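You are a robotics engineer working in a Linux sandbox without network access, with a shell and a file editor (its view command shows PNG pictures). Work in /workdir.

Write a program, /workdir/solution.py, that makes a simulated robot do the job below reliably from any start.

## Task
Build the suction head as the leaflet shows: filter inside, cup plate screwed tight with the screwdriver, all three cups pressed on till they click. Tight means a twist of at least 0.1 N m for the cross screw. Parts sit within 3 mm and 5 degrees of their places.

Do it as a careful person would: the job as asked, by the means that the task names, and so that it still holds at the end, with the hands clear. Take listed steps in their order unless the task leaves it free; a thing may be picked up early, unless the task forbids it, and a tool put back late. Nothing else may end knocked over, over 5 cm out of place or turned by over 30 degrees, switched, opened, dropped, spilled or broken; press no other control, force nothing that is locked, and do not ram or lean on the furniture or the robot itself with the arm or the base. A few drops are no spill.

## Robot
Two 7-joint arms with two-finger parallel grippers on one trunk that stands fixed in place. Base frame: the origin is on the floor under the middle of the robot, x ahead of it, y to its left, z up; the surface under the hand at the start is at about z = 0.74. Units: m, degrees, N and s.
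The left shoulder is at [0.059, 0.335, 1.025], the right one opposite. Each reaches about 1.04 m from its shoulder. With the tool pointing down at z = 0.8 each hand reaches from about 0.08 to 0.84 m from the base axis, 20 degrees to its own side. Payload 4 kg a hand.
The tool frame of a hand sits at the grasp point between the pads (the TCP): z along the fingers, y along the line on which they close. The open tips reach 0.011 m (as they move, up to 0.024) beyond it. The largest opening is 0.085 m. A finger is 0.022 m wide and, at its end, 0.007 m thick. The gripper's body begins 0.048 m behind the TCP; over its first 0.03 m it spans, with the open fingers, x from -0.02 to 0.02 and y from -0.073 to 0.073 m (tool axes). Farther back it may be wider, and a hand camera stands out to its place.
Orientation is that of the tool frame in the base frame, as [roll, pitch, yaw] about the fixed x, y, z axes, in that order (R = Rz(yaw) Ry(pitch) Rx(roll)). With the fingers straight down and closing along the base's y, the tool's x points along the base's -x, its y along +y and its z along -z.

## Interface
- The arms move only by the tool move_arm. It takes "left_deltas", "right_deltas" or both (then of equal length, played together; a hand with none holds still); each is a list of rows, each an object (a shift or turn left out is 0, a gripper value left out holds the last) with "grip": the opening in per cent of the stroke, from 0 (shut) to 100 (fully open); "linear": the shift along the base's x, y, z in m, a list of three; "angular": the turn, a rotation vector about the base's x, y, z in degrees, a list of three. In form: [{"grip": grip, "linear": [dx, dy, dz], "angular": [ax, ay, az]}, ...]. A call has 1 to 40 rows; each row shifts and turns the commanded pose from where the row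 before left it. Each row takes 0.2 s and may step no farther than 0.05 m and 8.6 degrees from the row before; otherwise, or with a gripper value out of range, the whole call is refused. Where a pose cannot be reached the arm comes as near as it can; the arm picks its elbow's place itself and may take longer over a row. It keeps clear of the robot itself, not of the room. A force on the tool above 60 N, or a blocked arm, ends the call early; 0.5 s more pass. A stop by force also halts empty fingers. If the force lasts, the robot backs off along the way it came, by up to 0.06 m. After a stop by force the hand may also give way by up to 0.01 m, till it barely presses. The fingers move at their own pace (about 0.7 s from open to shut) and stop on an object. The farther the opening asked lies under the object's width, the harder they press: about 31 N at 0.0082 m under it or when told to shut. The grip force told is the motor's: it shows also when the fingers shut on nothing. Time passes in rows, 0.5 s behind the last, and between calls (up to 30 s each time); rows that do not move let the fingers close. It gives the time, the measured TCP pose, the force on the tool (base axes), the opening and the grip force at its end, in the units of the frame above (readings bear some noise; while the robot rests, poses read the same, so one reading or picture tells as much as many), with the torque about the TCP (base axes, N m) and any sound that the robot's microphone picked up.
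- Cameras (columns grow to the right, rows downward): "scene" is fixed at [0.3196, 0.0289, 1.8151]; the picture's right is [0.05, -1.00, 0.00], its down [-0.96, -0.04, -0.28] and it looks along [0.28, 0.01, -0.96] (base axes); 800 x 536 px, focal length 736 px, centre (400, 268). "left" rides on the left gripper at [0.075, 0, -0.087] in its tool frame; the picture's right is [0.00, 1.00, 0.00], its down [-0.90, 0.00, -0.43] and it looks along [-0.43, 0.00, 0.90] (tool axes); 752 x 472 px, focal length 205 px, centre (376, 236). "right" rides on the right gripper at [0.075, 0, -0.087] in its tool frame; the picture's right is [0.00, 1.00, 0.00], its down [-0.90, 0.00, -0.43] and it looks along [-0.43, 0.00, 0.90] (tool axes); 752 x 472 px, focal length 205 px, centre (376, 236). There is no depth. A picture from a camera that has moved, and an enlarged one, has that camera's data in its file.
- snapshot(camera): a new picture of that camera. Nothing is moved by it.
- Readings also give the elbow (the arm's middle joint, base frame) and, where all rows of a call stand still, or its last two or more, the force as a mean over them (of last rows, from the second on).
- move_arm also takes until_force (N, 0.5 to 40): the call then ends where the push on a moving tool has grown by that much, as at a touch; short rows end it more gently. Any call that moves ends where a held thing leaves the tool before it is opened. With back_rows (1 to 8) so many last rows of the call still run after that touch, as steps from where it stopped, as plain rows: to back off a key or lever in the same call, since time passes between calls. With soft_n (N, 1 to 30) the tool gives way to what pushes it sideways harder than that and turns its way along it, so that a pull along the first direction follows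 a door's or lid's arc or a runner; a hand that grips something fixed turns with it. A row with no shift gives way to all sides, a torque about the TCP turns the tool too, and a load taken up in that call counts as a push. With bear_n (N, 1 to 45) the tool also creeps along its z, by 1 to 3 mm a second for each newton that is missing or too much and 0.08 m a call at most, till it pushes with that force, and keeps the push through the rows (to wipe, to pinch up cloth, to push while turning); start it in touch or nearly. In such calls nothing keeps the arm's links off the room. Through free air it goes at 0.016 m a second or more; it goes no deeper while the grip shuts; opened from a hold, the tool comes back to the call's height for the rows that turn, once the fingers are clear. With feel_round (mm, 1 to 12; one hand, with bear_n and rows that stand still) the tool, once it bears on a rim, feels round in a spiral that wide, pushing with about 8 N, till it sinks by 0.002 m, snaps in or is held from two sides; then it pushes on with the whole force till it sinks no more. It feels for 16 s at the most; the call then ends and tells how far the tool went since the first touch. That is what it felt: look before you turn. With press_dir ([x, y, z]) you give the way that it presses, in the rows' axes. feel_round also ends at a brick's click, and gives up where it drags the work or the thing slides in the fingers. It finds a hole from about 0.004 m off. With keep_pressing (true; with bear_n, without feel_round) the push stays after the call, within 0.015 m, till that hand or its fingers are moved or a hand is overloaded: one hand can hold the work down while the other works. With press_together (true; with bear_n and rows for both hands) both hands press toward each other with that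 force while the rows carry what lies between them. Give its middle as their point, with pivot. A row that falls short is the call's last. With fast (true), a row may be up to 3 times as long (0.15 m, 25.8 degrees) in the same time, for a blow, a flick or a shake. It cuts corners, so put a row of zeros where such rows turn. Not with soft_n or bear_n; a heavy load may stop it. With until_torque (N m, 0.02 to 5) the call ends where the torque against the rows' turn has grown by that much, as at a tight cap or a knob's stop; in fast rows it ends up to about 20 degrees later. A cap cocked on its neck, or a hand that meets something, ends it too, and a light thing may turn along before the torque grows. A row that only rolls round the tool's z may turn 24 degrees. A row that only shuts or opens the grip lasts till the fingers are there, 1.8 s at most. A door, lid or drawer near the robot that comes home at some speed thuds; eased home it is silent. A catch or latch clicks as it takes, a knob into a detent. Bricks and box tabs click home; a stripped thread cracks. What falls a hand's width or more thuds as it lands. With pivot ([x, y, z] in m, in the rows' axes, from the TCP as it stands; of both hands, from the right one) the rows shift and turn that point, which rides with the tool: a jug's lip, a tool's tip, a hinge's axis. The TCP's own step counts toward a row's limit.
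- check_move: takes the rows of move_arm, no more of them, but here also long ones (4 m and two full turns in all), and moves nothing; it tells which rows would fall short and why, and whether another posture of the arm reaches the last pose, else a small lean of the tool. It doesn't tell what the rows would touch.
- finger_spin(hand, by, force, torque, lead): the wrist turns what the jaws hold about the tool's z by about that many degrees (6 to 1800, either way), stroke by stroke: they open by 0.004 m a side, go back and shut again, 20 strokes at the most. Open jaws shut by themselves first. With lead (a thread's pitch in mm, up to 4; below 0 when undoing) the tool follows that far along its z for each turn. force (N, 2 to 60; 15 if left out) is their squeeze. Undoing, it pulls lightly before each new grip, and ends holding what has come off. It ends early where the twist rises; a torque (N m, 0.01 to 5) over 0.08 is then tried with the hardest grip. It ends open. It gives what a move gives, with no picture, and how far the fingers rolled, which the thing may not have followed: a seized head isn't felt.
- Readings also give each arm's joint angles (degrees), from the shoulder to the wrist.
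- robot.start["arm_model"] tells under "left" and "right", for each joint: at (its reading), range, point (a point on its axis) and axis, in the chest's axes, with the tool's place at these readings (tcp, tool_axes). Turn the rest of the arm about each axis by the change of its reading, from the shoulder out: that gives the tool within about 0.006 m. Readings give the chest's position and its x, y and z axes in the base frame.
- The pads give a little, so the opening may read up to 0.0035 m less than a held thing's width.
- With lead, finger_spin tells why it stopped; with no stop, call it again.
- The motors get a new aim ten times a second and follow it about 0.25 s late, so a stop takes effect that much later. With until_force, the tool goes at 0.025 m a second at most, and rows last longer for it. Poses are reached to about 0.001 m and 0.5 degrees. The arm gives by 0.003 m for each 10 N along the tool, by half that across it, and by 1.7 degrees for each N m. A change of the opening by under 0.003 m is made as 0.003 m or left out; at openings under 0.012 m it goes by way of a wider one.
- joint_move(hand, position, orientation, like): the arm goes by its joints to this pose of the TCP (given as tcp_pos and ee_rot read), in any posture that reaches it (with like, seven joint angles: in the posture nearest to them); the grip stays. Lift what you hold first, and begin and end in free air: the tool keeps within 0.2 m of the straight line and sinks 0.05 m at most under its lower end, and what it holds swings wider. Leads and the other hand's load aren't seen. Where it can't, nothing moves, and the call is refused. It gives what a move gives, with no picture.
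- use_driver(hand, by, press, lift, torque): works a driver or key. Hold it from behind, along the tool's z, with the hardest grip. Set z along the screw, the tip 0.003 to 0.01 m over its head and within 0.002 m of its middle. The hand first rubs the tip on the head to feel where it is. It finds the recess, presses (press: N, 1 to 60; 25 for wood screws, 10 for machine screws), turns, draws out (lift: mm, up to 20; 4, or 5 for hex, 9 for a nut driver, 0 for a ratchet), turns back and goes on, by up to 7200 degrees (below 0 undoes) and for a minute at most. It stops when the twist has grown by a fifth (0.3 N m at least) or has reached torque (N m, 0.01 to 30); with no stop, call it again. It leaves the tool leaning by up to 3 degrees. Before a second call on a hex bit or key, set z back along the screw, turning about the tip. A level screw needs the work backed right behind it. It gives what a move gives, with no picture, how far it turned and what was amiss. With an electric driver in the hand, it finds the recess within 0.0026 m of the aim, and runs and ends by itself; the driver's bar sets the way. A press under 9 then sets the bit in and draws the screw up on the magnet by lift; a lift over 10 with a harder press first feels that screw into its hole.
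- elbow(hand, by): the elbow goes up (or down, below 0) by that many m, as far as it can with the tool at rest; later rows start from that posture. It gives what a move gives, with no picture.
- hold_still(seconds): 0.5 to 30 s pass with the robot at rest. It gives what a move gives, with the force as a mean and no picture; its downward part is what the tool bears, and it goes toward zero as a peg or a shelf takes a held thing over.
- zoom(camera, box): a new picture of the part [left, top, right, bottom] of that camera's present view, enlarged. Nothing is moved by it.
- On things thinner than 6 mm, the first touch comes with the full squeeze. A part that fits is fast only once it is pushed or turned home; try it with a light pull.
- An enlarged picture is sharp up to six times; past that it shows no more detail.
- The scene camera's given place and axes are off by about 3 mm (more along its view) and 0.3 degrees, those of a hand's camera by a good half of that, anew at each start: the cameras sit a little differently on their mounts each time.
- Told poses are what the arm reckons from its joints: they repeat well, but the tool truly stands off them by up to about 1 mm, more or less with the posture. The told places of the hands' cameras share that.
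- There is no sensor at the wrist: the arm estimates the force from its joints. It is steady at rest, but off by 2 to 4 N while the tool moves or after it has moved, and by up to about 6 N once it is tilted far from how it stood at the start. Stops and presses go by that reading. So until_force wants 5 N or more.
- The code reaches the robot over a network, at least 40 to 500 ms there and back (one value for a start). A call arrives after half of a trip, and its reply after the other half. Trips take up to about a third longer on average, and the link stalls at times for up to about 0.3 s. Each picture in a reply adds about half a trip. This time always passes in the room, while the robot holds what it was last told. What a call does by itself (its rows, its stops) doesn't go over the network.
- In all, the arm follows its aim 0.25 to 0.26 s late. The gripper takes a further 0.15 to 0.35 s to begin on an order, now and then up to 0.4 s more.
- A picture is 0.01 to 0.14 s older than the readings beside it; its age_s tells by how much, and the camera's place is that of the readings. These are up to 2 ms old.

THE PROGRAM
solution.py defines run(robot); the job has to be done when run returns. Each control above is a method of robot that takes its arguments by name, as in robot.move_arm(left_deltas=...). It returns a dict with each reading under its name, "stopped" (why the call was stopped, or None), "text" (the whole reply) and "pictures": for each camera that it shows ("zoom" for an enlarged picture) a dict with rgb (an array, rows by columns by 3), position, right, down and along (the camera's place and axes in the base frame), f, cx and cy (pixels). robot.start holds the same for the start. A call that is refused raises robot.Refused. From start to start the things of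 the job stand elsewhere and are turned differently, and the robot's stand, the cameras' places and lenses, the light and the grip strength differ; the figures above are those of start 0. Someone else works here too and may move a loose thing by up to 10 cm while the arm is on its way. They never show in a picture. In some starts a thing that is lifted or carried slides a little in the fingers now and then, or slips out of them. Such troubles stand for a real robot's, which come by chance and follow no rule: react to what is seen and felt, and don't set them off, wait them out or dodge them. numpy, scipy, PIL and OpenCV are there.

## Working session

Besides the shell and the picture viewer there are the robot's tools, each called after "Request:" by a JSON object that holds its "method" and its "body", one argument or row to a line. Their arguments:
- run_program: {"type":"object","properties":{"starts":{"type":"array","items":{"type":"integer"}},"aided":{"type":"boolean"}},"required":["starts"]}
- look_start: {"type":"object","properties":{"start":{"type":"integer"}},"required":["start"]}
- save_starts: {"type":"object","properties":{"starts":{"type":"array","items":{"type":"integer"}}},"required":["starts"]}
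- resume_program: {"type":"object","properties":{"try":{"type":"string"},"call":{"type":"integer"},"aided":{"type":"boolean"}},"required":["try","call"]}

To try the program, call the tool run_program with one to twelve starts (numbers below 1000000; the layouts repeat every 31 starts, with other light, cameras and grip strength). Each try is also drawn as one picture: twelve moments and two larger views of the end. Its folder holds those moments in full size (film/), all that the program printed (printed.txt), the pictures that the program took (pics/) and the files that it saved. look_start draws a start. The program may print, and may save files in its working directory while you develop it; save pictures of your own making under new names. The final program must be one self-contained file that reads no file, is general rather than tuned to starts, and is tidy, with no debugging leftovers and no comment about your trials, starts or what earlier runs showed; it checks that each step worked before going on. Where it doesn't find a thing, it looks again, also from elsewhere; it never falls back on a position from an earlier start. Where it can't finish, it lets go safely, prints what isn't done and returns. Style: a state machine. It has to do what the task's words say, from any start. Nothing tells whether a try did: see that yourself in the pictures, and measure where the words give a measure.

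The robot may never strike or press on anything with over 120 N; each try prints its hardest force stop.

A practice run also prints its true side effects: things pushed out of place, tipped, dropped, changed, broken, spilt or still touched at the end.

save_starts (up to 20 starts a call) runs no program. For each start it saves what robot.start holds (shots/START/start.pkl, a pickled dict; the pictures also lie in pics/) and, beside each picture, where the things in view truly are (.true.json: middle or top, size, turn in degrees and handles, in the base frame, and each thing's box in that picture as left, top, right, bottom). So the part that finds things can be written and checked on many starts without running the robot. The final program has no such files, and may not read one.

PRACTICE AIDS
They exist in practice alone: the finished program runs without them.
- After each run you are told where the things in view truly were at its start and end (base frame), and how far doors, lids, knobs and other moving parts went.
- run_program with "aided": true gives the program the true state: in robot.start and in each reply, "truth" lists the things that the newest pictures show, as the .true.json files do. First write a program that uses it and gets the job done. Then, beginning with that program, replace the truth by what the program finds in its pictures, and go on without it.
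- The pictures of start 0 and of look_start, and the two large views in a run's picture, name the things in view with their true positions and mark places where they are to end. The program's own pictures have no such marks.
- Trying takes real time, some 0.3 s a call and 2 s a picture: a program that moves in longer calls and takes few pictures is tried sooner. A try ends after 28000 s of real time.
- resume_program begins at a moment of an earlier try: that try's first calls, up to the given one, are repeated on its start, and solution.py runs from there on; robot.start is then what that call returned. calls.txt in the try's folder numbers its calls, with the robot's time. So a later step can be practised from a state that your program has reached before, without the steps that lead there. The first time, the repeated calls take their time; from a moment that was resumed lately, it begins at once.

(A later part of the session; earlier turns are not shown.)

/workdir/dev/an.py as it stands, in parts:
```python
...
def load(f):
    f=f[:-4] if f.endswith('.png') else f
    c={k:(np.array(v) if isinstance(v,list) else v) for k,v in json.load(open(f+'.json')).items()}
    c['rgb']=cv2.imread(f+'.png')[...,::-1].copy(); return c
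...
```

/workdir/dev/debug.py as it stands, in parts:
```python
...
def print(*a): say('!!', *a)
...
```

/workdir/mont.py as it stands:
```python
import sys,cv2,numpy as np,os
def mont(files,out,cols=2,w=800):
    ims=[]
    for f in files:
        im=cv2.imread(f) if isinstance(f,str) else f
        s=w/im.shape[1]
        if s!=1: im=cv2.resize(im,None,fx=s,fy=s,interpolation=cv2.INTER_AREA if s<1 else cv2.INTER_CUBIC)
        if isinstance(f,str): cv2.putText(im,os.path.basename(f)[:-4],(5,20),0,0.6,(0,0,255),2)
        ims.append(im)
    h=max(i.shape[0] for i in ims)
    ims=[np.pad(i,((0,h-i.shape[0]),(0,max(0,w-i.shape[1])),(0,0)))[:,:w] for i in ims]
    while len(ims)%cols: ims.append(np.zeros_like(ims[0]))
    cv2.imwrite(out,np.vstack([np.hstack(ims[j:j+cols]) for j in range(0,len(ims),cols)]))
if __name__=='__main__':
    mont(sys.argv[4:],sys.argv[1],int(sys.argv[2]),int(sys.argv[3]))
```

```bash
cd /workdir; cat src/70_job.py src/30_arm.py
```

```text
# ---------------------------------------------------------------------- the job

WORK_AREA = box(np.linspace(0.35, 0.85, 9), np.linspace(-0.25, 0.4, 9), [TABLE])
HANDOVER = pose([0.42, -0.06, 0.805], axes([0, 1, 1], Z))
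HANDLE_HOLD = inverse(pose(0.155 * Z, axes(-Z, Y)))


class Job(Worker):
    """The state machine. Each state returns the next one; after a Setback it is entered anew by way of recover."""
    PATIENCE = 24

    def __init__(self, robot):
        super().__init__(robot)
        self.interrupted, self.felt_home = None, {CUP_PLATE: [], SUCTION_CUP: []}
        self.head, self.tight = None, 0
        self.blade_hold = None

    def run(self):
        state, visits = self.get_ready, Counter()
        while state:
            visits[state] += 1
            if visits[state] > self.PATIENCE:
                state = self.give_up
            try:
                following = state()
            except Setback as setback:
                print(f"{state.__name__}: {setback}")
                if state != self.recover:
                    self.interrupted, visits[self.recover] = state, 0
                following = self.recover
            state = following

    def get_ready(self):
        for arm in self.arms:
            arm.unwind()
            arm.calibrate()
            arm.lift(0.09, step=0.045)
            for arm.parking, station in enumerate(arm.retreat):
                arm.go(station)
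                view = self.scene.look(hidden=arm.solids)
                if view.share(WORK_AREA[view.shows(WORK_AREA)]) > 0.95:
                    break
        return self.find_fixtures

    def find_fixtures(self):
        if self.bench:
            self.park()
        self.scene.balance(self.scene.look(np.array([0.5, 0.05, TABLE]), 0.15))
        view = self.scene.look()
        leaflet, housing = find_leaflet(view), find_housing(self.scene.look(origin(find_housing(view)), 0.06))
        self.bench, places = Bench(housing, leaflet), [housing]
        for yaw in (60, 240):
            self.hover(self.left, origin(places[-1]) + 0.07 * Z, yaw)
            places.append(find_housing(self.left.look(origin(places[-1]), 0.07)))
        if not near(places[1], places[2], 0.004, 3):
            raise Setback("the two close looks at the housing do not agree")
        error = np.mean([origin(T) for T in places[1:]], axis=0) - origin(housing)
        yaw = np.mean([bearing(T[:3, 0]) for T in places[1:]])
        self.scene.error = self.scene.error + error
        self.bench = Bench(pose(origin(housing) + error, turn(Z, yaw)), shifted(leaflet, error))
        return self.insert_filter

    def insert_filter(self):
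        seats = self.bench.seats(AIR_FILTER)
        if self.confirm(AIR_FILTER, seats):
            return self.clear_round_housing
        goals = spun(seats)
        arm = self.fetch(AIR_FILTER, goals)
        goal = self.bring(arm, self.choose_goal(arm, goals), 0.045, [("red", moved(pose(FILTER_DEPTH * Z), SEAL))])
        self.set_in(arm, goal, FILTER_DEPTH, 0.004, probing(0.0015, 2))
        self.release(arm)
        return self.insert_filter

    def clear_round_housing(self):
        """Moves away the screws and cups that the growing head would overhang."""
        self.survey()
        bench = self.bench
        cups = [solid for seat in bench.seats(SUCTION_CUP) for solid in moved(seat, CUP)]
        head = moved(bench.housing, CUP_PLATE.solids) + cups
        for thing in bench.all(SCREW) + bench.all(SUCTION_CUP):
            places = self.resting_places(thing.kind, 1)
            if apart(thing.middle, origin(bench.housing)) < 0.16:
                now, later = (self.plan(thing, places, self.arms, False, more=more) for more in ((), head))
                if now and (not later or later.cost > now.cost + 2.5) and self.move_aside(thing, 1):
                    return self.clear_round_housing
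        return self.seat_plate

    def seat_plate(self):
        if self.confirm(CUP_PLATE, self.felt_home[CUP_PLATE]):
            return self.stand_screw
        goal = self.bench.housing
        arm = self.fetch(CUP_PLATE, [(goal, 0)])
        self.bring(arm, goal, 0.035)
        self.set_in(arm, goal, 0.014, 0.003, probing(0.0012, 2))
        self.felt_home[CUP_PLATE] = [goal]
        self.bench.mounted.append(Thing(CUP_PLATE, goal))
        self.release(arm)
        return self.seat_plate

    def stand_screw(self):
        seats = [raised(seat, -SCREW_TRAVEL * (i < self.tight)) for i, seat in enumerate(self.bench.seats(SCREW))]
        if self.confirm(SCREW, seats):
            return self.take_driver
        goals = spun([raised(seat, 0.002) for seat in self.bench.free_seats(SCREW)])
        arm = self.fetch(SCREW, goals)
        if abs(arm.opening - SCREW.width) > 0.002:
            raise Setback("the screw is not held by its head")
        goal = self.bring(arm, self.choose_goal(arm, goals), 0.016, [("dark", [ring(0.0034, PLATE_TOP - 0.0025)])])
        self.set_in(arm, goal, PLATE_TOP - 0.002, 0.003, probing(0.0012, 2))
        self.release(arm, 0.005)
        return self.stand_screw

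    def take_driver(self):
        """The right hand lifts the screwdriver by its blade, and the left takes its handle from behind."""
        giver = self.fetch(DRIVER, [(HANDOVER, 0)], [self.right])
        self.blade_hold = giver.load.pose
        self.travel(giver, HANDOVER @ inverse(giver.load.pose))
        self.hand_over(giver, HANDLE_HOLD, 0.031)
        return self.tighten

    def tighten(self):
        if not self.left.load:
            return self.take_driver
        if self.head is None:
            self.head = self.find_head(self.left, self.bench.seats(SCREW)[self.tight])
        if self.head is None:
            return self.return_driver
        self.drive(self.left, self.head)
        self.head, self.tight = None, self.tight + 1
        return self.tighten if self.tight < SCREW.count else self.return_driver

    def return_driver(self):
        if self.left.load:
            self.travel(self.left, HANDOVER @ inverse(self.left.load.pose))
            self.hand_over(self.left, self.blade_hold, DRIVER.width)
            self.put_down(self.right, self.resting_places(DRIVER, self.right.side))
        if self.at_home(self.find(DRIVER)[0]):
            return self.press_cup if self.tight == SCREW.count else self.stand_screw
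        goals = self.resting_places(DRIVER, self.right.side)
        self.put_down(self.fetch(DRIVER, goals), goals)
        return self.return_driver

    def press_cup(self):
        if self.confirm(SUCTION_CUP, self.felt_home[SUCTION_CUP]):
            self.park()
            print("The suction head is built.")
            return None
        goals = spun(self.bench.free_seats(SUCTION_CUP))
        arm = self.fetch(SUCTION_CUP, goals)
        seat = self.choose_goal(arm, goals)
        nipple = moved(pose(-NIPPLES[0] - CUP_SEAT * Z), BRASS[1:2]) + lathe((-0.005, 0.0078), (0.0005, 0.0078))
        goal = self.bring(arm, seat, 0.032, [("brass", nipple)])
        grasp, clicks = goal @ inverse(arm.load.pose), arm.clicks
        self.set_in(arm, goal, 0.01, 0.012, [np.zeros(3)])
        arm.press(origin(grasp)[2] - 0.004)
        if arm.clicks == clicks and origin(arm.pose)[2] > origin(grasp)[2] + 0.005:
            raise Setback("the cup does not go onto the nipple")
        self.release(arm, 0.012)
        if arm.clicks == clicks:
            self.push_home(arm, goal)
        if arm.clicks == clicks:
            raise Setback("the cup does not click")
        self.bench.mounted.append(Thing(SUCTION_CUP, seat))
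        self.felt_home[SUCTION_CUP] = [cup.pose for cup in self.bench.built_in(SUCTION_CUP)]
        if not self.straighten(arm, goal, grasp):
            print("A cup may not stand quite straight.")
        return self.press_cup

    def recover(self):
        """Lifts the hands clear and frees them; only a screwdriver in working hold is kept."""
        self.upset = True
        for arm in sorted((arm for arm in self.arms if self.bench and not arm.parked), key=lambda arm: bool(arm.load)):
            headroom = origin(arm.retreat[0])[2] - origin(arm.pose)[2]
            if headroom > 0.01:
                self.lift_off(arm, HOVER if not arm.load else 0.03)
            if arm.flipped or not arm.load and not arm.can_follow([raised(arm.pose, 0.01), arm.retreat[0]]):
                arm.move(arm.within_reach(raised(arm.pose, max(0.01, headroom))))
                arm.unwind()
            if arm.load and not (arm.load.kind is DRIVER and near(arm.load.pose, HANDLE_HOLD, 0.05, 30)):
                self.put_down(arm, self.resting_places(arm.load.kind, arm.side))
        return self.interrupted

    def give_up(self):
        """Leaves the hands empty and clear, and tells what is not done."""
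        if DRIVER in self.homes:
            with suppress(Setback):
                self.return_driver()
        for arm in self.arms:
            with suppress(Setback):
                if arm.load:
                    arm.lower(arm.held.floor - TABLE + 0.005, step=0.005)
                    self.release(arm)
        if self.bench:
            with suppress(Setback):
                self.park()
        for kind in (AIR_FILTER, CUP_PLATE, SCREW, SUCTION_CUP):
            missing = len(self.bench.free_seats(kind)) if self.bench else kind.count
            if missing:
                print(f"Not done: {missing} x {kind.name} not in place.")
        if self.tight < SCREW.count:
            print(f"Not done: {SCREW.count - self.tight} x screw not tight.")


def run(robot):
    Job(robot).run()


# ------------------------------------------------------------------------- arms

STROKE = 0.085
UPPER_ARM, FOREARM, WRIST = 0.4208, 0.3143, 0.3095
PAD_HALF_WIDTH, PAD_CORNER = 0.0109, 0.0047

# The way along which a hand draws back (x, y, yaw), as far as it takes to clear the scene camera's view.
RETREAT = ((0.28, 0.55, 90), (0.114, 0.68, 130), (-0.105, 0.644, 165))


def fingertip(opening):
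    """How far the fingertips reach beyond the TCP."""
    return 0.024 - 0.057 * (1 - np.sqrt(1 - (opening / 0.114 - 0.088) ** 2))


def pad(opening):
    """The outline of a finger's pad, halfway between the fingers in the tool frame."""
    tip, arc = fingertip(opening), np.radians(np.linspace(0, 90, 7))
    corner = [PAD_HALF_WIDTH, 0, tip] - PAD_CORNER * np.column_stack([1 - np.cos(arc), 0 * arc, 1 - np.sin(arc)])
    half = np.vstack([[PAD_HALF_WIDTH, 0, tip - 0.0372], corner])
    return np.vstack([half, half[::-1] * [-1, 1, 1]])


def hand_boxes(opening):
    """The hand as boxes (low corner, high corner) in the tool frame: six of the fingers, then the rest."""
    tip, w = fingertip(opening), opening / 2
    fingers = [((-0.011, w, tip - 0.006), (0.011, w + 0.0075, tip)),
               ((-0.0115, w, tip - 0.034), (0.0115, w + 0.014, tip - 0.006)),
               ((-0.02, w, tip - 0.058), (0.02, w + 0.032, tip - 0.034))]
    fingers += [((a[0], -b[1], a[2]), (b[0], -a[1], b[2])) for a, b in fingers]
    knuckles = max(0.063, w + 0.031)
    return np.array(fingers + [((-0.02, -knuckles, -0.095), (0.02, knuckles, min(tip - 0.052, -0.03))),
                               ((-0.046, -0.044, -0.15), (0.046, 0.044, -0.076)),
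                               ((0.04, -0.02, -0.125), (0.1, 0.02, -0.078)),
                               ((-0.07, -0.05, -0.2), (0.085, 0.05, -0.135)),
                               ((-0.05, -0.05, -0.36), (0.05, 0.05, -0.2))])


@functools.lru_cache
def hand_points(opening):
    """Points all over the hand's surface, in the tool frame."""
    points = []
    for low, high in hand_boxes(opening):
        spacing = 0.003 + 0.07 * (0.024 - high[2])
        lines = [np.linspace(a, b, int((b - a) / spacing) + 2) for a, b in zip(low, high)]
        grid = np.stack(np.meshgrid(*lines), axis=-1).reshape(-1, 3)
        points.append(grid[np.any(np.isclose(grid, low) | np.isclose(grid, high), axis=1)])
    points, outline = np.vstack(points), pad(opening)[:8]
    at_tips = points[:, 2] > outline[1, 2]
    width = np.interp(points[at_tips, 2], outline[:, 2], outline[:, 0])
    points[at_tips, 0] = np.clip(points[at_tips, 0], -width, width)
    return points


def eased(steps):
    """The shares of a way of so many steps, row by row, with a gentle start and end."""
    n = int(np.ceil(steps)) + 2
    pace = np.minimum(2.5, np.minimum(np.arange(1, n + 1), np.arange(n, 0, -1)))
    return np.cumsum(pace) / pace.sum()


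class Arm:
    """One arm: its readings, its camera, and its load in the tool frame."""

    def __init__(self, robot, name, readings):
        self.robot, self.name, self.readings = robot, name, readings
        self.side = 1 if name == "left" else -1
        self.shoulder = np.array([0.059, 0.335 * self.side, 1.025])
        self.retreat = [pose([x, y * self.side, 0.95], tool_axes(yaw * self.side)) for x, y, yaw in RETREAT]
        self.parking = 0
        self.camera = Camera(robot, name, self.pose)
        self.load, self.at_rest, self.clicks = None, True, 0

    def read(self, key):
        return self.readings[f"{self.name}_{key}"]

    @property
    def pose(self):
        return pose(self.read("tcp_pos"), Rotation.from_euler("xyz", self.read("ee_rot"), degrees=True).as_matrix())

    @property
    def opening(self):
        return self.read("opening")

    @property
    def parked(self):
        return near(self.pose, self.retreat[self.parking], 0.01, 5)

    @property
    def flipped(self):
        """Whether the shoulder has turned over, which leaves its first joint too little room."""
        return self.read("joint angles")[1] < 0

    @property
    def held(self):
        """The load in the base frame."""
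        return Thing(self.load.kind, self.pose @ self.load.pose)

    @property
    def solids(self):
        """Hulls round the parts of the hand, the six of the fingers first, and round the arm's links."""
        joints = [self.shoulder, self.read("elbow"), origin(backed(self.pose, WRIST))]
        cube = box(*[(-0.055, 0.055)] * 3)
        return moved(self.pose, [box(*corners.T) for corners in hand_boxes(self.opening)]) \
            + [np.vstack([a + cube, b + cube]) for a, b in zip(joints, joints[1:])]

    def points(self):
        """Points all over the hand and its load, in the tool frame."""
        return np.vstack([hand_points(round(self.opening, 3)), *(self.load.solids if self.load else [])])

    # Reach

    def posture(self, T):
        """For a tool pose: the arm's stretch, the wrist's bend and roll, and the yaw that centres the last joint."""
        way = origin(T) - WRIST * T[:3, 2] - self.shoulder
        stretch = np.linalg.norm(way)
        dip = np.arccos(np.clip((stretch ** 2 + FOREARM ** 2 - UPPER_ARM ** 2) / (2 * stretch * FOREARM), -1, 1))
        forearm = turn([-way[1], way[0], 0], np.degrees(dip)) @ way
        roll = wrap(bearing(swing(T[:3, 2], -Z) @ forearm) - bearing(way))
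        return stretch, angle(forearm, T[:3, 2]), roll, bearing(way) + roll + 163 * self.side

    def strain(self, T):
        """How awkward a tool pose is for this arm: 0 if easy, infinite if out of reach."""
        stretch, bend, roll, middle = self.posture(T)
        last_joint = abs(wrap(yaw_and_lean(T[:3, :3])[0] - middle))
        if not (0.3 < stretch < 0.724 and 22 < bend < 114 and abs(roll) < 125 and last_joint < 155):
            return np.inf
        return sum(max(0, excess) for excess in ((stretch - 0.69) / 0.015, (45 - bend) / 10, (bend - 100) / 7,
                                                 (abs(roll) - 90) / 15, (last_joint - 115) / 15))

    def within_reach(self, T):
        """The pose, drawn level toward the shoulder as far as the arm's length asks."""
        way = origin(backed(T, WRIST)) - self.shoulder
        excess = np.hypot(*way[:2]) - np.sqrt(0.722 ** 2 - way[2] ** 2)
        return shifted(T, -max(0, excess) * unit(way * [1, 1, 0]))

    def path(self, goals, step=0.04, turn_step=7.0):
        """Poses in short steps from the hand's pose through the goals; long turns go the way the last joint allows."""
        poses, T = [], self.pose
        for goal in goals:
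            (yaw, lean), (new_yaw, new_lean) = yaw_and_lean(T[:3, :3]), yaw_and_lean(goal[:3, :3])
            spin, way = wrap(new_yaw - yaw), origin(goal) - origin(T)
            if abs(spin) > 5 or np.linalg.norm(way) > 0.1:
                middle, new_middle = self.posture(T)[3], self.posture(goal)[3]
                spin = new_middle + wrap(new_yaw - new_middle) - middle - wrap(yaw - middle)
            steps = max(np.linalg.norm(way) / step, (abs(spin) + np.linalg.norm(new_lean - lean)) / turn_step)
            if steps > 1e-3:
                poses += [pose(origin(T) + k * way, tool_axes(yaw + k * spin, lean + k * (new_lean - lean)))
                          for k in eased(steps)]
            T = goal
        return poses or [T]

    def rows(self, poses):
        return [{"linear": (origin(b) - origin(a)).tolist(),
                 "angular": rotation_vector(b[:3, :3] @ a[:3, :3].T).tolist()}
                for a, b in zip([self.pose] + poses, poses)]

    def can_follow(self, goals):
        """Asks the robot whether the whole way through the goals is in reach."""
        poses = self.path(goals)
        poses = poses[::-1][::len(poses) // 40 + 1][::-1]
        try:
            reply = self.robot.check_move(**{self.name + "_deltas": self.rows(poses)})
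        except self.robot.Refused:
            return False
        return "every row is in reach" in reply["text"]

    # Moves

    def call(self, tool, **arguments):
        try:
            reply = getattr(self.robot, tool)(**arguments)
        except self.robot.Refused as refusal:
            raise Setback(f"the robot refused {tool}: {refusal}")
        self.readings.update(reply)
        self.at_rest = tool == "hold_still"
        self.clicks += "snap" in reply["text"].partition("heard")[2]
        if self.load and (self.opening < 0.002 or "left the tool" in (reply["stopped"] or "")):
            name, self.load = self.load.kind.name, None
            raise Setback(f"the {name} slipped out of the {self.name} hand")
        return reply

    def play(self, rows, **options):
        return self.call("move_arm", **{self.name + "_deltas": rows}, **options)

    def move(self, *goals, step=0.04, turn_step=7.0, **options):
        """Moves through the goals; returns why it was stopped, or None."""
        poses = self.path(goals, step, turn_step)
        for first in range(0, len(poses), 40):
            part = poses[first:first + 40]
            stop = self.play(self.rows(part), **options)["stopped"]
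            if not stop and not options and not near(self.pose, part[-1], 0.005, 3):
                stop = self.play(self.rows(self.path(part[-1:], step, turn_step)[:40]))["stopped"]
            if stop or not near(self.pose, part[-1], 0.01, 4):
                return stop or "it fell short"
        return None

    def go(self, *goals, **options):
        stop = self.move(*goals, **options)
        if stop:
            raise Setback(f"the {self.name} hand was stopped: {stop}")

    def rest(self):
        if not self.at_rest:
            self.call("hold_still", seconds=0.6)

    def go_exactly(self, goal):
        """Goes to a nearby pose, and again while the hand comes to rest beside it."""
        for _ in range(3):
            self.rest()
            if near(self.pose, goal, 0.0003, 0.3):
                break
            self.go(goal, step=0.01, turn_step=4)

    def lift(self, height, step=0.015):
        self.go(self.within_reach(raised(self.pose, height)), step=step)
        self.rest()

    def lower(self, depth, force=6.0, step=0.002):
        """Goes down gently; returns whether the hand or its load touched something on the way."""
        return bool(self.move(raised(self.pose, -depth), step=step, until_force=force))

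    def press(self, lowest):
        """Pushes down ever harder, till something clicks or the hand sinks to the lowest height; then eases off."""
        clicks, aim = self.clicks, origin(self.pose)[2]
        while self.clicks == clicks and self.read("wrist_force")[2] < 32 and aim + 0.03 > origin(self.pose)[2] > lowest:
            self.play([{"linear": [0, 0, -0.002]}] * 2 + [{}])
            aim -= 0.004
        self.play([{"linear": [0, 0, (origin(self.pose)[2] - aim) / 4]}] * 4)

    def twist(self, point, axis, degrees, pace):
        """Presses along an axis and turns clockwise about it; returns whether the twist rose and stopped it."""
        step = pose(point, turn(axis, -pace)) @ pose(-point)
        for done in np.arange(0, degrees, 30 * pace):
            count = min(30, round((degrees - done) / pace))
            poses = [np.linalg.matrix_power(step, k + 1) @ self.pose for k in range(count)]
            stop = self.play(self.rows(poses), bear_n=10, press_dir=(-axis).tolist(), until_torque=0.4)["stopped"]
            if stop and "torque" not in stop:
                raise Setback(f"the {self.name} hand was stopped: {stop}")
            if stop:
                return True
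        return False

    def grip(self, opening):
        self.play([{"grip": float(np.clip(100 * opening / STROKE, 0, 100))}])

    def let_go(self, opening):
        self.load = None
        self.grip(opening)
        self.rest()

    # Looks

    def look(self, point=None, radius=None):
        self.rest()
        return self.camera.look(point, radius, self.pose, self.solids[:7])

    def unwind(self):
        """Takes the arm by its joints into its working posture, over the table's near side."""
        self.call("joint_move", hand=self.name, position=[0.36, 0.24 * self.side, 0.95],
                  orientation=[180, 0, wrap(180 + 30 * self.side)], like=[-10, 18, -30, 120, 15, 45, 115])

    def calibrate(self):
        """Learns the table's colour and, from the open fingers' outline, where the camera truly sits."""
        self.grip(STROKE)
        self.lift(-0.09, step=0.03)
        self.camera.balance(self.look(apply(self.pose, [0.05, 0, 0.1]), 0.05))
        pads = [np.vstack([pad(STROKE) + side * y * Y for y in (0.0425, 0.049)]) for side in (1, -1)]
        results = []
        for _ in range(2):
            self.go(shifted(self.pose, 0.09 * self.side * Y))
            self.rest()
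            view = self.camera.look(origin(self.pose), 0.05, self.pose)
            seen, quality = fit([view], [("dark", pads)], self.pose, (0.002, 0.002, 0.003),
                                frame=self.pose[:3, :3], rounds=5)
            results.append((quality, origin(inverse(self.pose) @ seen)))
        quality, offset = max(results, key=lambda result: result[0])
        if quality < 0.25:
            raise Setback(f"the {self.name} camera does not show the fingers")
        self.camera.error = self.camera.error - offset
```

```bash
cd /workdir; ls runs | tail -30; for d in runs/064*; do echo == $d; head -c 1500 $d/printed.txt; done | head -150; ls shots | head -80
```

```text
055_start106
056_start106
057_start106
058_start106
059_start106
060_start106
061_start106
062_start124
062_start125
062_start126
062_start127
062_start128
062_start129
062_start132
062_start133
062_start134
062_start136
062_start168
062_start199
063_start106
064_start21
064_start22
064_start23
064_start24
064_start25
064_start26
064_start27
064_start28
064_start29
064_start30
== runs/064_start21
seat_plate: the plate is not where it was
A cup may not stand quite straight.
The suction head is built.
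== runs/064_start22
The suction head is built.
== runs/064_start23
tighten: the left hand was stopped: it fell short
press_cup: the right hand has no clear way
The suction head is built.
== runs/064_start24
The suction head is built.
== runs/064_start25
press_cup: there is no way to take the cup
press_cup: there is no way to take the cup
press_cup: there is no way to take the cup
press_cup: there is no way to take the cup
press_cup: there is no way to take the cup
press_cup: there is no way to take the cup
press_cup: there is no way to take the cup
press_cup: there is no way to take the cup
press_cup: there is no way to take the cup
press_cup: there is no way to take the cup
press_cup: there is no way to take the cup
press_cup: there is no way to take the cup
press_cup: there is no way to take the cup
press_cup: there is no way to take the cup
press_cup: there is no way to take the cup
press_cup: there is no way to take the cup
press_cup: there is no way to take the cup
press_cup: there is no way to take the cup
press_cup: there is no way to take the cup
press_cup: there is no way to take the cup
press_cup: there is no way to take the cup
press_cup: there is no way to take the cup
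Not done: 1 x cup not in place.
== runs/064_start26
press_cup: there is no way to take the cup
press_cup: there is no way to take the cup
press_cup: there is no way to take the cup
press_cup: there is no way to take the cup
press_cup: there is no way to take the cup
press_cup: there is no way to take the cup
press_cup: there is no way to take the cup
press_cup: there is no way to take the cup
press_cup: there is no way to take the cup
press_cup: there is no way to take the cup
press_cup: there is no way to take the cup
press_cup: there is no way to take the cup
press_cup: there is no way to take the cup
press_cup: there is no way to take the cup
press_cup: there is no way to take the cup
press_cup: there is no way to take the cup
press_cup: there is no way to take the cup
press_cup: there is no way to take the cup
press_cup: there is no way to take the cup
press_cup: there is no way to take the cup
press_cup: there is no way to take the cup
press_cup: there is no way to take the cup
Not done: 1 x cup not in place.
== runs/064_start27
press_cup: the right hand has no clear way
The suction head is built.
== runs/064_start28
The suction head is built.
== runs/064_start29
insert_filter: the fingers did not close on the filter
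stand_screw: the screw does not go in
A cup may not stand quite straight.
The suction head is built.
== runs/064_start30
insert_filter: the filter slipped out of the right hand
insert_filter: the fingers did not close on the filter
stand_screw: the screw slipped out of the right hand
take_driver: the screwdriver is not where it was
take_driver: the screwdriver is not where it was
The suction head is built.
0
1
10
100
101
102
103
104
105
106
107
108
109
11
110
111
112
113
12
124
125
126
127
128
129
13
130
131
132
133
134
135
136
137
138
139
14
140
141
142
143
144
15
155
156
157
158
159
16
160
161
162
163
164
165
166
167
168
169
17
170
171
172
173
174
175
18
186
187
188
189
19
190
191
192
193
194
195
196
197
```

Request:
{"method": "save_starts", "body": {
  "starts": [25,26]
}}

```text
shots/25: start.pkl, pics/000_scene.true.json, pics/000_right.true.json, pics/000_left.true.json
shots/26: start.pkl, pics/000_scene.true.json, pics/000_right.true.json, pics/000_left.true.json
```

```bash
cd /workdir; ls runs/064_start25 runs/064_start25/film; ls runs/064_start25/pics | tail -20; cat dev/lib.py; cat dev/debug.py
```

```text
runs/064_start25:
calls.txt
film
film.png
pics
printed.txt
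solution.py

runs/064_start25/film:
00_0s.png
01_1652s.png
02_2341s.png
03_2917s.png
04_3140s.png
05_3365s.png
06_3479s.png
07_3591s.png
08_3704s.png
09_3930s.png
10_4045s.png
11_4147s.png
962_scene.json
962_scene.png
966_zoom.json
966_zoom.png
967_zoom.json
967_zoom.png
970_scene.json
970_scene.png
974_left.json
974_left.png
980_right.json
980_right.png
986_left.json
986_left.png
992_right.json
992_right.png
998_left.json
998_left.png
999_zoom.json
999_zoom.png
import glob,pickle,sys,time,json,os
sys.path.insert(0,'/workdir')
from mont import mont
for _f in sorted(glob.glob('/workdir/src/*.py')): exec(compile(open(_f).read(),_f,'exec'))
np.set_printoptions(precision=4,suppress=True,linewidth=200)
def logs():
    for f in sorted(glob.glob('/workdir/runs/0[12]*/log.pkl'),key=lambda f:int(f.split('start')[1].split('/')[0])):
        yield int(f.split('start')[1].split('/')[0]),pickle.load(open(f,'rb'))
def whites(log):
    w={}
    for l in log:
        if l['tag']=='fingers': w[l['cam']]=np.median(l['pic']['rgb'][:250,250:500].reshape(-1,3),0)
        if l['tag']=='tile' and 'scene' not in w: w['scene']=np.median(l['pic']['rgb'].reshape(-1,3),0)
    return w
def draw(view,items,ctr=None,half=None,k=1):
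    im=np.clip(view.rgb*150,0,255).astype(np.uint8)[...,::-1].copy()
    off=np.zeros(2)
    if ctr is not None:
        c=view.project(ctr); h=int(half*view.scale(ctr)); off=np.round(c)-h
        im=cv2.warpAffine(im,np.array([[1,0,-off[0]],[0,1,-off[1]]],float),(2*h,2*h)); k=k/(2*h)
    if k!=1: im=cv2.resize(im,None,fx=k,fy=k,interpolation=cv2.INTER_CUBIC)
    for solids in items:
        p,n=view.outline(solids,count=90)
        for u in (view.project(p)-off+0.5)*k-0.5: cv2.circle(im,(int(u[0]*8),int(u[1]*8)),5,(0,0,255),-1,cv2.LINE_AA,3)
    return im

# ---- development aids (not part of the final program)
import os, time, pickle, traceback
np.set_printoptions(precision=4, suppress=True, linewidth=200)
DBG = dict(n=0, truth=[], calls=0, t=0)
os.makedirs('dbg', exist_ok=True)
NAMES = {'air filter': AIR_FILTER, 'cup plate': CUP_PLATE, 'cross screw': SCREW, 'suction cup': SUCTION_CUP, 'cross screwdriver': DRIVER}
import builtins
LOG = open('log.txt', 'w'); MOVES = open('moves.txt', 'w')
def say(*a): builtins.print('[%d %.0fs]' % (DBG['calls'], DBG['t']), *a, file=LOG, flush=True)
def print(*a): say('!!', *a)
class Spy:
    def __init__(s, robot): s._r = robot; s.start = robot.start; s.Refused = robot.Refused
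    def __getattr__(s, name):
        f = getattr(s._r, name)
        def g(**kw):
            DBG['calls'] += 1
            r = f(**kw)
            if 'truth' in r and r.get('pictures'): DBG['truth'] = r['truth']
            if 't' in r: DBG['t'] = r['t']
            if 'left_tcp_pos' in r:
                for h in ('left', 'right'):
                    if h + '_deltas' in kw or kw.get('hand') == h:
                        builtins.print(DBG['calls'], name, h, len(kw.get(h + '_deltas', [])), {k: v for k, v in kw.items() if 'deltas' not in k}, [x for x in kw.get(h + '_deltas', [])[:1] if 'grip' in x], r[h + '_tcp_pos'], r[h + '_ee_rot'], 'F', r[h + '_wrist_force'], 'w', r[h + '_opening'], r[h + '_gripper_force'], r[h + '_joint angles'], (r['stopped'] or '')[:70], file=MOVES, flush=True)
            if name == 'check_move' and 'every row is in reach' not in r['text']: say('   check_move:', r['text'][:160].replace('\n', ' '))
            heard = [l for l in r['text'].split('\n') if 'heard' in l]
            if heard: say('   ', heard)
            if r.get('stopped') and 'as much as was asked' not in r['stopped']: say('   stop:', r['stopped'][:150])
            if name == 'use_driver': say('   ', [l for l in r['text'].split('\n') if not l.startswith(('left', 'right', 'chest', 't:'))])
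            return r
        return g
def overlay(view, items, tag):
    DBG['n'] += 1
    im = np.clip(view.rgb * 160, 0, 255).astype(np.uint8)[..., ::-1].copy()
    for solids in items:
        try: p, n = view.outline(solids, count=70)
        except Exception: continue
        for u in view.project(p): cv2.circle(im, (int(u[0] * 8), int(u[1] * 8)), 7, (0, 0, 255), -1, cv2.LINE_AA, 3)
    cv2.putText(im, '%d %s' % (DBG['calls'], tag), (5, 25), 0, 0.8, (0, 255, 255), 2)
    cv2.imwrite('dbg/%03d_%s.jpg' % (DBG['n'], tag.split()[0]), im)
    if KEEP_VIEWS:
        v = View.__new__(View); v.__dict__.update(view.__dict__); v.shades = {}; v.rgb = view.rgb.astype(np.float16)
        pickle.dump(dict(view=v.__dict__, items=items, truth=DBG['truth'], tag=tag, extra=DBG.pop('extra', None)), open('dbg/%03d_%s.pkl' % (DBG['n'], tag.split()[0]), 'wb'))
KEEP_VIEWS = True
def versus(thing):
    tr = [u for u in DBG['truth'] if NAMES.get(u['name']) is thing.kind]
    m = thing.middle if thing.kind is not CUP_PLATE else apply(thing.pose, [-0.0145, 0, 0.015])
    s = '%s q%.2f at %s tilt %.0f' % (thing.kind.name, thing.quality, m.round(4), angle(thing.axis, Z))
    if thing.kind is CUP_PLATE: s += ' yaw %.1f' % wrap(bearing(thing.pose[:3, 0]) - 90)
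    if not tr: return s
    u = min(tr, key=lambda u: np.linalg.norm(np.array(u['centre']) - m))
    return s + ' | off %s tilt %s yaw %s' % (((m - u['centre']) * 1000).round(1), u['tilt'], u['yaw'])
_rec = Bench.recognise
def recognise(self, kind, view, guesses, doubt, before=None):
    t = _rec(self, kind, view, guesses, doubt, before)
    who = 'scene' if view.position[2] > 1.3 else 'hand'
    say('  see(%s)' % who, versus(t)); DBG['extra'] = (guesses, enc(self), enc(before))
    overlay(view, [moved(t.pose, s) for _, s in kind.looks], '%s_%s q%.2f' % (who, kind.name, t.quality))
    return t
Bench.recognise = recognise
_lean = Bench.recognise_leaning
def recognise_leaning(self, level, views):
    t0 = time.process_time(); t = _lean(self, level, views)
    say('  !! lean', versus(t), 'cpu %.0f' % (time.process_time() - t0))
    for v in views:
        DBG['extra'] = (enc(level), enc(self), enc(t))
        overlay(v, [moved(t.pose, s) for _, s in t.kind.looks], 'lean_%s q%.2f' % (t.kind.name, t.quality))
    return t
Bench.recognise_leaning = recognise_leaning
_look = Camera.look
def look(self, *a, **k):
    DBG['view'] = _look(self, *a, **k); return DBG['view']
Camera.look = look
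def wrap_method(cls, name, before=None, after=None):
    f = getattr(cls, name, None)
    if f is None: return
    def g(self, *a, **k):
        if before: before(self, *a, **k)
        r = None
        try:
            r = f(self, *a, **k); return r
        finally:
            if after:
                try: after(self, r, *a, **k)
                except Exception: say(traceback.format_exc())
    g.__name__ = name; setattr(cls, name, g)
def describe(T):
    yaw, lean = yaw_and_lean(T[:3, :3]); return '%s yaw %.0f lean %.0f@%.0f' % (origin(T).round(4), yaw, np.linalg.norm(lean), bearing(-T[:3, 2]))
def before_load(s, arm, *a, **k): DBG['hold'] = arm.load.pose
def after_load(s, r, arm, *a, **k):
    if not arm.load: return
    h = arm.held; d = arm.load.along(h.kind.grip_at) - apply(DBG['hold'], h.kind.grip_at * Z)
    h.quality = arm.load.quality; say('  load', versus(h), 'moved', (d * 1000).round(1), rotation_vector(arm.load.pose[:3, :3] @ DBG['hold'][:3, :3].T).round(1), 'open', arm.opening)
    DBG['extra'] = (arm.pose, DBG['hold'], arm.opening)
    overlay(DBG['view'], [moved(h.pose, s) for _, s in HELD_LOOKS.get(h.kind, h.kind.looks)], 'load_%s q%.2f' % (h.kind.name, h.quality))
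wrap_method(Worker, 'check_load', before_load, after_load)
wrap_method(Worker, 'close_on', lambda s, t, g: say(' grasp', t.kind.name, g.arm.name, describe(g.pose), 'open %.3f cost %.1f' % (g.opening, g.cost)),
            lambda s, r, t, g: say('  closed', g.arm.opening, 'off', ((origin(g.arm.pose) - origin(g.pose)) * 1000).round(1), 'q', g.arm.read('joint angles')))
wrap_method(Worker, 'set_in', lambda s, arm, goal, *a, **k: (say(' set_in', describe(goal @ inverse(arm.load.pose)), 'q', arm.read('joint angles')), DBG.update(goal=goal)), lambda s, *a, **k: DBG.pop('goal', None))
wrap_method(Arm, 'lower', None, lambda arm, r, *a, **k: 'goal' in DBG and arm.load and say('   poke', r, ((origin(arm.held.pose) - origin(DBG['goal'])) * 1000).round(1), arm.read('wrist_force')))
wrap_method(Worker, 'put_down', None, lambda s, r, arm, g: say(' put down', describe(arm.pose)))
wrap_method(Arm, 'calibrate', None, lambda s, r: say('calibrated', s.name, s.camera.error * 1000, s.read('joint angles')))
wrap_method(Job, 'find_fixtures', None, lambda s, r: s.bench and say('housing', origin(s.bench.housing), bearing(s.bench.housing[:3, 0]), s.scene.error, 'leaflet', origin(s.bench.leaflet), 'parkings', [a.parking for a in s.arms]))
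_fit = fit
def fit(views, looks, T, *a, **k):
    r = _fit(views, looks, T, *a, **k)
    who = __import__('sys')._getframe(1).f_code.co_name
    if who == 'find_bit': DBG.setdefault('qs', []).append(round(r[1], 2))
    elif who not in ('refit', 'check_load', 'calibrate', '<genexpr>', 'recognise_leaning'):
        say('  fit in', who, 'q%.2f' % r[1], 'moved', ((origin(r[0]) - origin(T)) * 1000).round(1), rotation_vector(r[0][:3, :3] @ T[:3, :3].T).round(1), 'to', origin(r[0]).round(4))
        DBG['extra'] = (T, a, k); overlay(views[0], [moved(r[0], s) for _, s in looks], '%s q%.2f' % (who, r[1]))
    return r
def enc(x):
    if isinstance(x, Thing): return ('Thing', x.kind.name, x.pose, x.quality)
    if isinstance(x, Kind): return ('Kind', x.name)
    if isinstance(x, View): return ('View', {**x.__dict__, 'shades': {}, 'rgb': x.rgb.astype(np.float16)})
    if isinstance(x, Bench): return ('Bench', enc(x.__dict__))
    if isinstance(x, list): return [enc(y) for y in x]
    if isinstance(x, dict): return {enc(k): enc(v) for k, v in x.items()}
    return x
def dec(x):
    K = {k.name: k for k in KINDS}
    if isinstance(x, tuple) and isinstance(x[0], str):
        if x[0] == 'Thing': return Thing(K[x[1]], x[2], x[3])
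        if x[0] == 'Kind': return K[x[1]]
        if x[0] == 'View': v = View.__new__(View); v.__dict__.update(x[1]); v.rgb = v.rgb.astype(np.float32); return v
        if x[0] == 'Bench': b = Bench(None, None); b.__dict__.update(dec(x[1])); return b
    if isinstance(x, list): return [dec(y) for y in x]
    if isinstance(x, dict): return {dec(k): dec(v) for k, v in x.items()}
    return x
def dump(job, name):
    os.makedirs('states', exist_ok=True)
    d = {k: enc(v) for k, v in job.__dict__.items() if k not in ('left', 'right', 'arms', 'scene', 'interrupted', 'get_ready')}
    cams = [(c.white, c.error) for c in (job.scene, job.left.camera, job.right.camera)]
    pickle.dump(dict(job=d, cams=cams, loads=[enc(a.load) for a in job.arms], state=name, parkings=[a.parking for a in job.arms]), open('states/%d_%s.pkl' % (DBG['calls'], name), 'wb'))
    say('STATE', name)
STATES = 'insert_filter clear_round_housing seat_plate stand_screw take_driver tighten return_driver press_cup give_up'.split()
for _n in STATES: wrap_method(Job, _n, lambda s, _n=_n: dump(s, _n))
RESUME = None
def restore(robot):
    import base64, zlib
    call, blob = RESUME; d = pickle.loads(zlib.decompress(base64.b64decode(blob)))
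    job = Job(Spy(robot)); job.__dict__.update(dec(d['job'])); DBG['calls'] = call + 3
    for c, (w, e) in zip((job.scene, job.left.camera, job.right.camera), d['cams']): c.white, c.error = w, e
    for a, l in zip(job.arms, d['loads']): a.load = dec(l); a.at_rest = False
    for a, p in zip(job.arms, d.get('parkings', [0, 0])): a.parking = p
    job.get_ready = getattr(job, d['state'])
    return job
def tipinfo(arm): return ((origin(arm.held.pose) - DBG['hole']) * 1000).round(1) if arm.load else None
wrap_method(Worker, 'drive', lambda s, arm, head: DBG.update(hole=head))
wrap_method(Worker, 'find_bit', None, lambda s, r, arm, R: arm.load and (say('  bit', (origin(arm.load.pose) * 1000).round(1), 'q', DBG.pop('qs', None), 'lean %.0f' % angle(R[:, 2], Z), arm.read('joint angles')),
            overlay(DBG['view'], [arm.held.solids[-2:]], 'bit')))
wrap_method(Worker, 'set_bit', None, lambda s, r, arm, *a: say('   touch', tipinfo(arm)))
wrap_method(Arm, 'twist', None, lambda arm, r, p, ax, deg, pace: say('   twist', deg, pace, r, tipinfo(arm), arm.read('wrist_force'), 'j7', arm.read('joint angles')[6]))
wrap_method(Arm, 'press', None, lambda arm, r, f: say('   press', arm.clicks, round(1000 * (origin(arm.pose)[2] - f), 1), arm.read('wrist_force'), arm.load and origin(arm.held.pose).round(4)))
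def run(robot):
    t0 = time.process_time()
    try: (restore(robot) if RESUME else Job(Spy(robot))).run()
    except Exception: say('!! CRASH', traceback.format_exc()[-1500:]); builtins.print('CRASH')
    say('cpu', round(time.process_time() - t0))
def after_slip(job, r):
    if DBG.get('lost') and not any(a.load for a in job.arms) and job.bench:
        job.park(); job.scene.look()
        say('!! LANDED', [((np.array(u['centre']) - origin(job.bench.housing)).round(3).tolist(), u['tilt']) for u in DBG['truth'] if NAMES.get(u['name']) is DBG['lost']])
    DBG['lost'] = None
_call = Arm.call
def call(self, tool, **k):
    kind = self.load and self.load.kind
    try: return _call(self, tool, **k)
    except Setback as e:
        if 'slipped' in str(e): DBG['lost'] = kind
        raise
Arm.call = call
wrap_method(Job, 'recover', None, after_slip)
_marks = Bench.small_marks
def small_marks(self, view):
    r = _marks(self, view); DBG['m'] = DBG.get('m', 0) + 1
    if DBG['m'] < 70:
        os.makedirs('marks', exist_ok=True)
        pickle.dump(dict(view=enc(view), bench=enc(self), truth=DBG['truth'], found=r), open('marks/%04d.pkl' % DBG['calls'], 'wb'))
    return r
Bench.small_marks = small_marks
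MOST_CALLS = 2500
def cut(job):
    if DBG['calls'] > MOST_CALLS: job.PATIENCE = 0
wrap_method(Job, 'recover', cut)
def _before_rake(s, screw): DBG['raked'] = screw
_best_rake = best_rake
def best_rake(*a):
    t0 = time.process_time(); r = _best_rake(*a)
    say('!! RAKE', versus(a[1]), r and (r[0].name, describe(r[1]), bearing(r[2])), 'cpu %.0f' % (time.process_time() - t0)); return r
def _after_rake(s, r, screw):
    if r:
        arm = min(s.arms, key=lambda a: apart(origin(a.pose), screw.middle)); DBG['calls'] -= 0
        v = arm.look(screw.middle, 0.06); overlay(v, [screw.solids], 'raked'); h = origin(s.bench.housing)
        say('!! RAKED from', (screw.middle - h).round(3), 'to', [((np.array(u['centre']) - h).round(3).tolist(), u['tilt']) for u in DBG['truth'] if u['name'] == 'cross screw'])
wrap_method(Worker, 'rake', None, _after_rake)
```

```bash
cd /workdir; python3 - <<'E'
import json
for s in (25,26):
    for u in json.load(open(f'shots/{s}/pics/000_scene.true.json')):
        print(s, {k:v for k,v in u.items() if k not in ('box','handles')})
E
ls shots/25/pics
```

```text
000_left.json
000_left.png
000_left.true.json
000_right.json
000_right.png
000_right.true.json
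000_scene.json
000_scene.png
000_scene.true.jsonTraceback (most recent call last):
  File "<stdin>", line 4, in <module>
AttributeError: 'str' object has no attribute 'items'
```

View /workdir/runs/064_start25/pics/999_zoom.png

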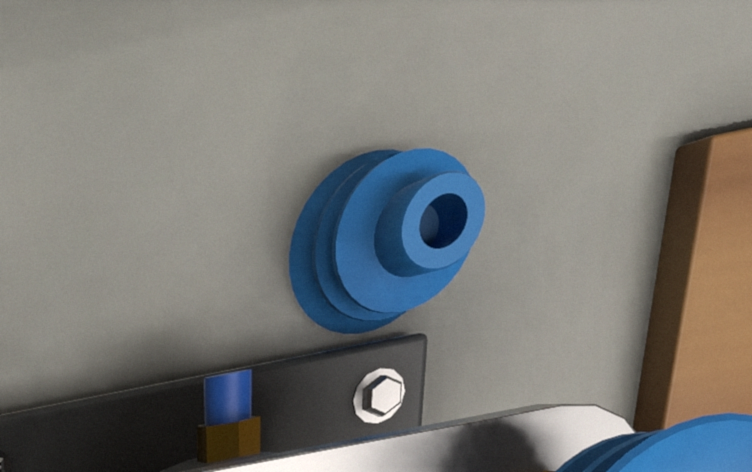

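```bash
cd /workdir; python3 - <<'E'
import json
for s in (25,26):
    d=json.load(open(f'shots/{s}/pics/000_scene.true.json'))
    print(d.keys())
    for k in d:
        if isinstance(d[k],list):
            for u in d[k]:
                print(s, {k:v for k,v in u.items() if k in ('name','centre','tilt','yaw','size')} if isinstance(u,dict) else u)
E
python3 - <<'E'
import json,glob
import numpy as np
seen={}
for f in glob.glob('/workdir/shots/*/pics/000_scene.true.json'):
    s=int(f.split('/')[3]); d=json.load(open(f))
    L=[v for v in d.values() if isinstance(v,list) and v and isinstance(v[0],dict)][0]
    h=[u for u in L if 'hous' in u['name']]
    cups=[u for u in L if u['name']=='suction cup']
    if h and (s%31 not in seen or len(cups)>len(seen[s%31][1])): seen[s%31]=(h[0]['centre'],cups)
for k in sorted(seen):
    h,c=seen[k]; print(k,np.round(h[:2],2),[(np.round(np.array(u['centre'])-h,3)[:2].tolist(),u['tilt']) for u in c])
E
```

```text
dict_keys(['time_s', 'things'])
25 {'name': 'air filter', 'centre': [0.709, 0.221, 0.759], 'size': [0.032, 0.032, 0.038], 'yaw': 21.0, 'tilt': 0}
25 {'name': 'cup plate', 'centre': [0.484, 0.46, 0.755], 'size': [0.143, 0.13, 0.03], 'yaw': 155.0, 'tilt': 0}
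25 {'name': 'cross screw', 'centre': [0.785, -0.163, 0.744], 'size': [0.011, 0.011, 0.018], 'yaw': 78.0, 'tilt': 78}
25 {'name': 'cross screw', 'centre': [0.531, 0.065, 0.744], 'size': [0.011, 0.011, 0.018], 'yaw': 107.0, 'tilt': 78}
25 {'name': 'suction cup', 'centre': [0.606, -0.127, 0.758], 'size': [0.04, 0.038, 0.036], 'yaw': 47.0, 'tilt': 0}
25 {'name': 'suction cup', 'centre': [0.728, -0.04, 0.758], 'size': [0.04, 0.038, 0.036], 'yaw': -56.0, 'tilt': 0}
25 {'name': 'suction cup', 'centre': [0.687, 0.139, 0.758], 'size': [0.04, 0.038, 0.036], 'yaw': -71.0, 'tilt': 180}
25 {'name': 'cross screwdriver', 'centre': [0.502, -0.083, 0.755], 'size': [0.204, 0.034, 0.031], 'yaw': -82.0, 'tilt': 0}
dict_keys(['time_s', 'things'])
26 {'name': 'air filter', 'centre': [0.597, 0.034, 0.759], 'size': [0.032, 0.032, 0.038], 'yaw': 38.0, 'tilt': 0}
26 {'name': 'cup plate', 'centre': [0.648, 0.413, 0.755], 'size': [0.143, 0.13, 0.03], 'yaw': -63.0, 'tilt': 0}
26 {'name': 'cross screw', 'centre': [0.722, 0.089, 0.744], 'size': [0.011, 0.011, 0.018], 'yaw': -31.0, 'tilt': 78}
26 {'name': 'cross screw', 'centre': [0.793, -0.078, 0.744], 'size': [0.011, 0.011, 0.018], 'yaw': 8.0, 'tilt': 78}
26 {'name': 'suction cup', 'centre': [0.686, 0.082, 0.758], 'size': [0.04, 0.038, 0.036], 'yaw': 65.0, 'tilt': 180}
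26 {'name': 'suction cup', 'centre': [0.524, 0.06, 0.758], 'size': [0.04, 0.038, 0.036], 'yaw': -21.0, 'tilt': 0}
26 {'name': 'suction cup', 'centre': [0.722, -0.209, 0.758], 'size': [0.04, 0.038, 0.036], 'yaw': 117.0, 'tilt': 0}
26 {'name': 'cross screwdriver', 'centre': [0.526, -0.112, 0.755], 'size': [0.204, 0.034, 0.031], 'yaw': -74.0, 'tilt': 0}
```

View /workdir/shots/25/pics/000_scene.png

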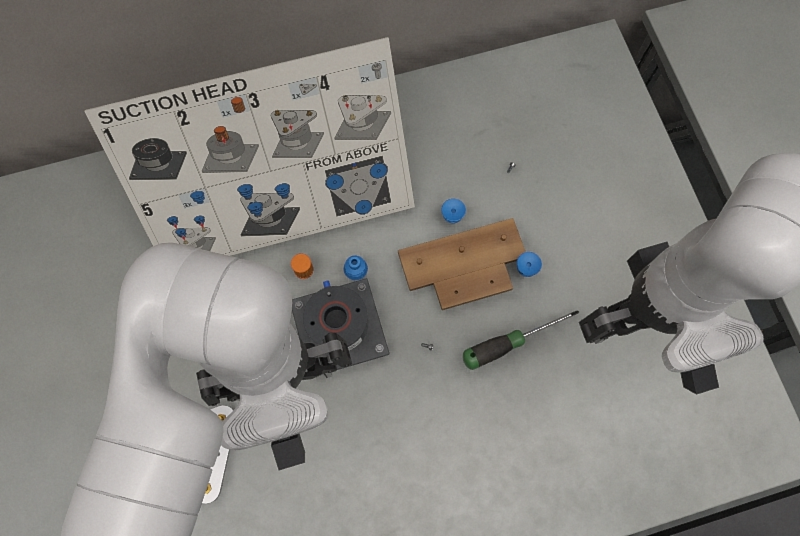

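```bash
cd /workdir; python3 - <<'E'
import json,glob
import numpy as np
seen={}
for f in glob.glob('/workdir/shots/*/pics/000_scene.true.json'):
    s=int(f.split('/')[3]); L=json.load(open(f))['things']
    if s%31 not in seen or len(L)>len(seen[s%31]): seen[s%31]=L
for k in sorted(seen):
    print(k,[(u['name'].split()[-1][:6],u['centre'][:2],u['tilt']) for u in seen[k] if u['name'] in('suction cup','air filter') or u['tilt'] not in (0,78)])
E
```

```text
0 [('filter', [0.667, 0.181], 0), ('cup', [0.644, -0.278], 0), ('cup', [0.727, 0.158], 0), ('cup', [0.705, -0.194], 0)]
1 [('filter', [0.511, 0.243], 0), ('cup', [0.729, 0.111], 0), ('cup', [0.771, 0.047], 0), ('cup', [0.575, 0.045], 0)]
2 [('filter', [0.743, 0.203], 0), ('cup', [0.753, 0.137], 0), ('cup', [0.477, -0.003], 0), ('cup', [0.707, -0.287], 0)]
3 [('filter', [0.772, 0.293], 0), ('cup', [0.655, -0.232], 0), ('cup', [0.498, 0.16], 0), ('cup', [0.772, -0.203], 0)]
4 [('filter', [0.452, 0.198], 0), ('cup', [0.677, 0.015], 0), ('cup', [0.508, 0.056], 0), ('cup', [0.733, -0.258], 0)]
5 [('filter', [0.714, 0.265], 0), ('cup', [0.747, -0.019], 0), ('cup', [0.677, 0.12], 0), ('cup', [0.715, -0.132], 0)]
6 [('filter', [0.584, 0.269], 0), ('cup', [0.636, -0.246], 0), ('cup', [0.652, 0.25], 0), ('cup', [0.594, 0.013], 0)]
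7 [('filter', [0.741, 0.11], 0), ('cup', [0.665, -0.038], 0), ('cup', [0.676, -0.281], 0), ('cup', [0.689, -0.167], 0)]
8 [('filter', [0.507, -0.084], 0), ('cup', [0.445, 0.004], 0), ('cup', [0.757, 0.044], 0), ('cup', [0.744, -0.296], 0)]
9 [('filter', [0.478, 0.146], 0), ('cup', [0.639, -0.114], 0), ('cup', [0.704, -0.033], 0), ('cup', [0.721, -0.155], 0)]
10 [('filter', [0.653, 0.126], 0), ('cup', [0.603, -0.037], 0), ('cup', [0.651, -0.312], 0), ('cup', [0.709, -0.073], 0)]
11 [('filter', [0.511, 0.042], 0), ('cup', [0.74, 0.182], 0), ('cup', [0.567, 0.185], 67), ('cup', [0.58, -0.065], 0)]
12 [('filter', [0.657, 0.205], 0), ('cup', [0.749, -0.006], 0), ('cup', [0.701, 0.072], 0), ('cup', [0.567, -0.171], 0)]
13 [('filter', [0.538, 0.141], 0), ('cup', [0.702, 0.233], 0), ('cup', [0.76, 0.098], 0), ('cup', [0.664, -0.082], 0)]
14 [('filter', [0.71, 0.251], 0), ('cup', [0.691, 0.053], 0), ('cup', [0.591, -0.17], 0), ('cup', [0.47, 0.075], 0)]
15 [('filter', [0.564, 0.124], 0), ('cup', [0.529, -0.051], 0), ('cup', [0.767, -0.268], 78), ('cup', [0.609, -0.153], 76)]
16 [('filter', [0.601, 0.235], 0), ('cup', [0.534, 0.219], 0), ('cup', [0.744, -0.136], 0), ('cup', [0.614, -0.001], 0)]
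17 [('filter', [0.694, 0.109], 0), ('cup', [0.728, 0.002], 0), ('cup', [0.567, 0.003], 0), ('cup', [0.682, -0.122], 0)]
18 [('filter', [0.703, -0.003], 0), ('cup', [0.73, 0.163], 0), ('cup', [0.724, -0.094], 0), ('cup', [0.597, -0.11], 0)]
19 [('filter', [0.566, 0.301], 0), ('cup', [0.698, 0.287], 0), ('cup', [0.641, -0.029], 0), ('cup', [0.665, -0.185], 0)]
20 [('filter', [0.737, 0.277], 0), ('cup', [0.684, -0.046], 0), ('cup', [0.777, -0.184], 0), ('cup', [0.555, 0.018], 0)]
25 [('filter', [0.709, 0.221], 0), ('cup', [0.606, -0.127], 0), ('cup', [0.728, -0.04], 0), ('cup', [0.687, 0.139], 180)]
26 [('filter', [0.597, 0.034], 0), ('cup', [0.686, 0.082], 180), ('cup', [0.524, 0.06], 0), ('cup', [0.722, -0.209], 0)]
```

Request:
{"method": "save_starts", "body": {
  "starts": [20,21,22,23,24,27,28,29,30]
}}

```text
shots/20: start.pkl, pics/000_scene.true.json, pics/000_right.true.json, pics/000_left.true.json
shots/21: start.pkl, pics/000_scene.true.json, pics/000_right.true.json, pics/000_left.true.json
shots/22: start.pkl, pics/000_scene.true.json, pics/000_right.true.json, pics/000_left.true.json
shots/23: start.pkl, pics/000_scene.true.json, pics/000_right.true.json, pics/000_left.true.json
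shots/24: start.pkl, pics/000_scene.true.json, pics/000_right.true.json, pics/000_left.true.json
shots/27: start.pkl, pics/000_scene.true.json, pics/000_right.true.json, pics/000_left.true.json
shots/28: start.pkl, pics/000_scene.true.json, pics/000_right.true.json, pics/000_left.true.json
shots/29: start.pkl, pics/000_scene.true.json, pics/000_right.true.json, pics/000_left.true.json
shots/30: start.pkl, pics/000_scene.true.json, pics/000_right.true.json, pics/000_left.true.json
```

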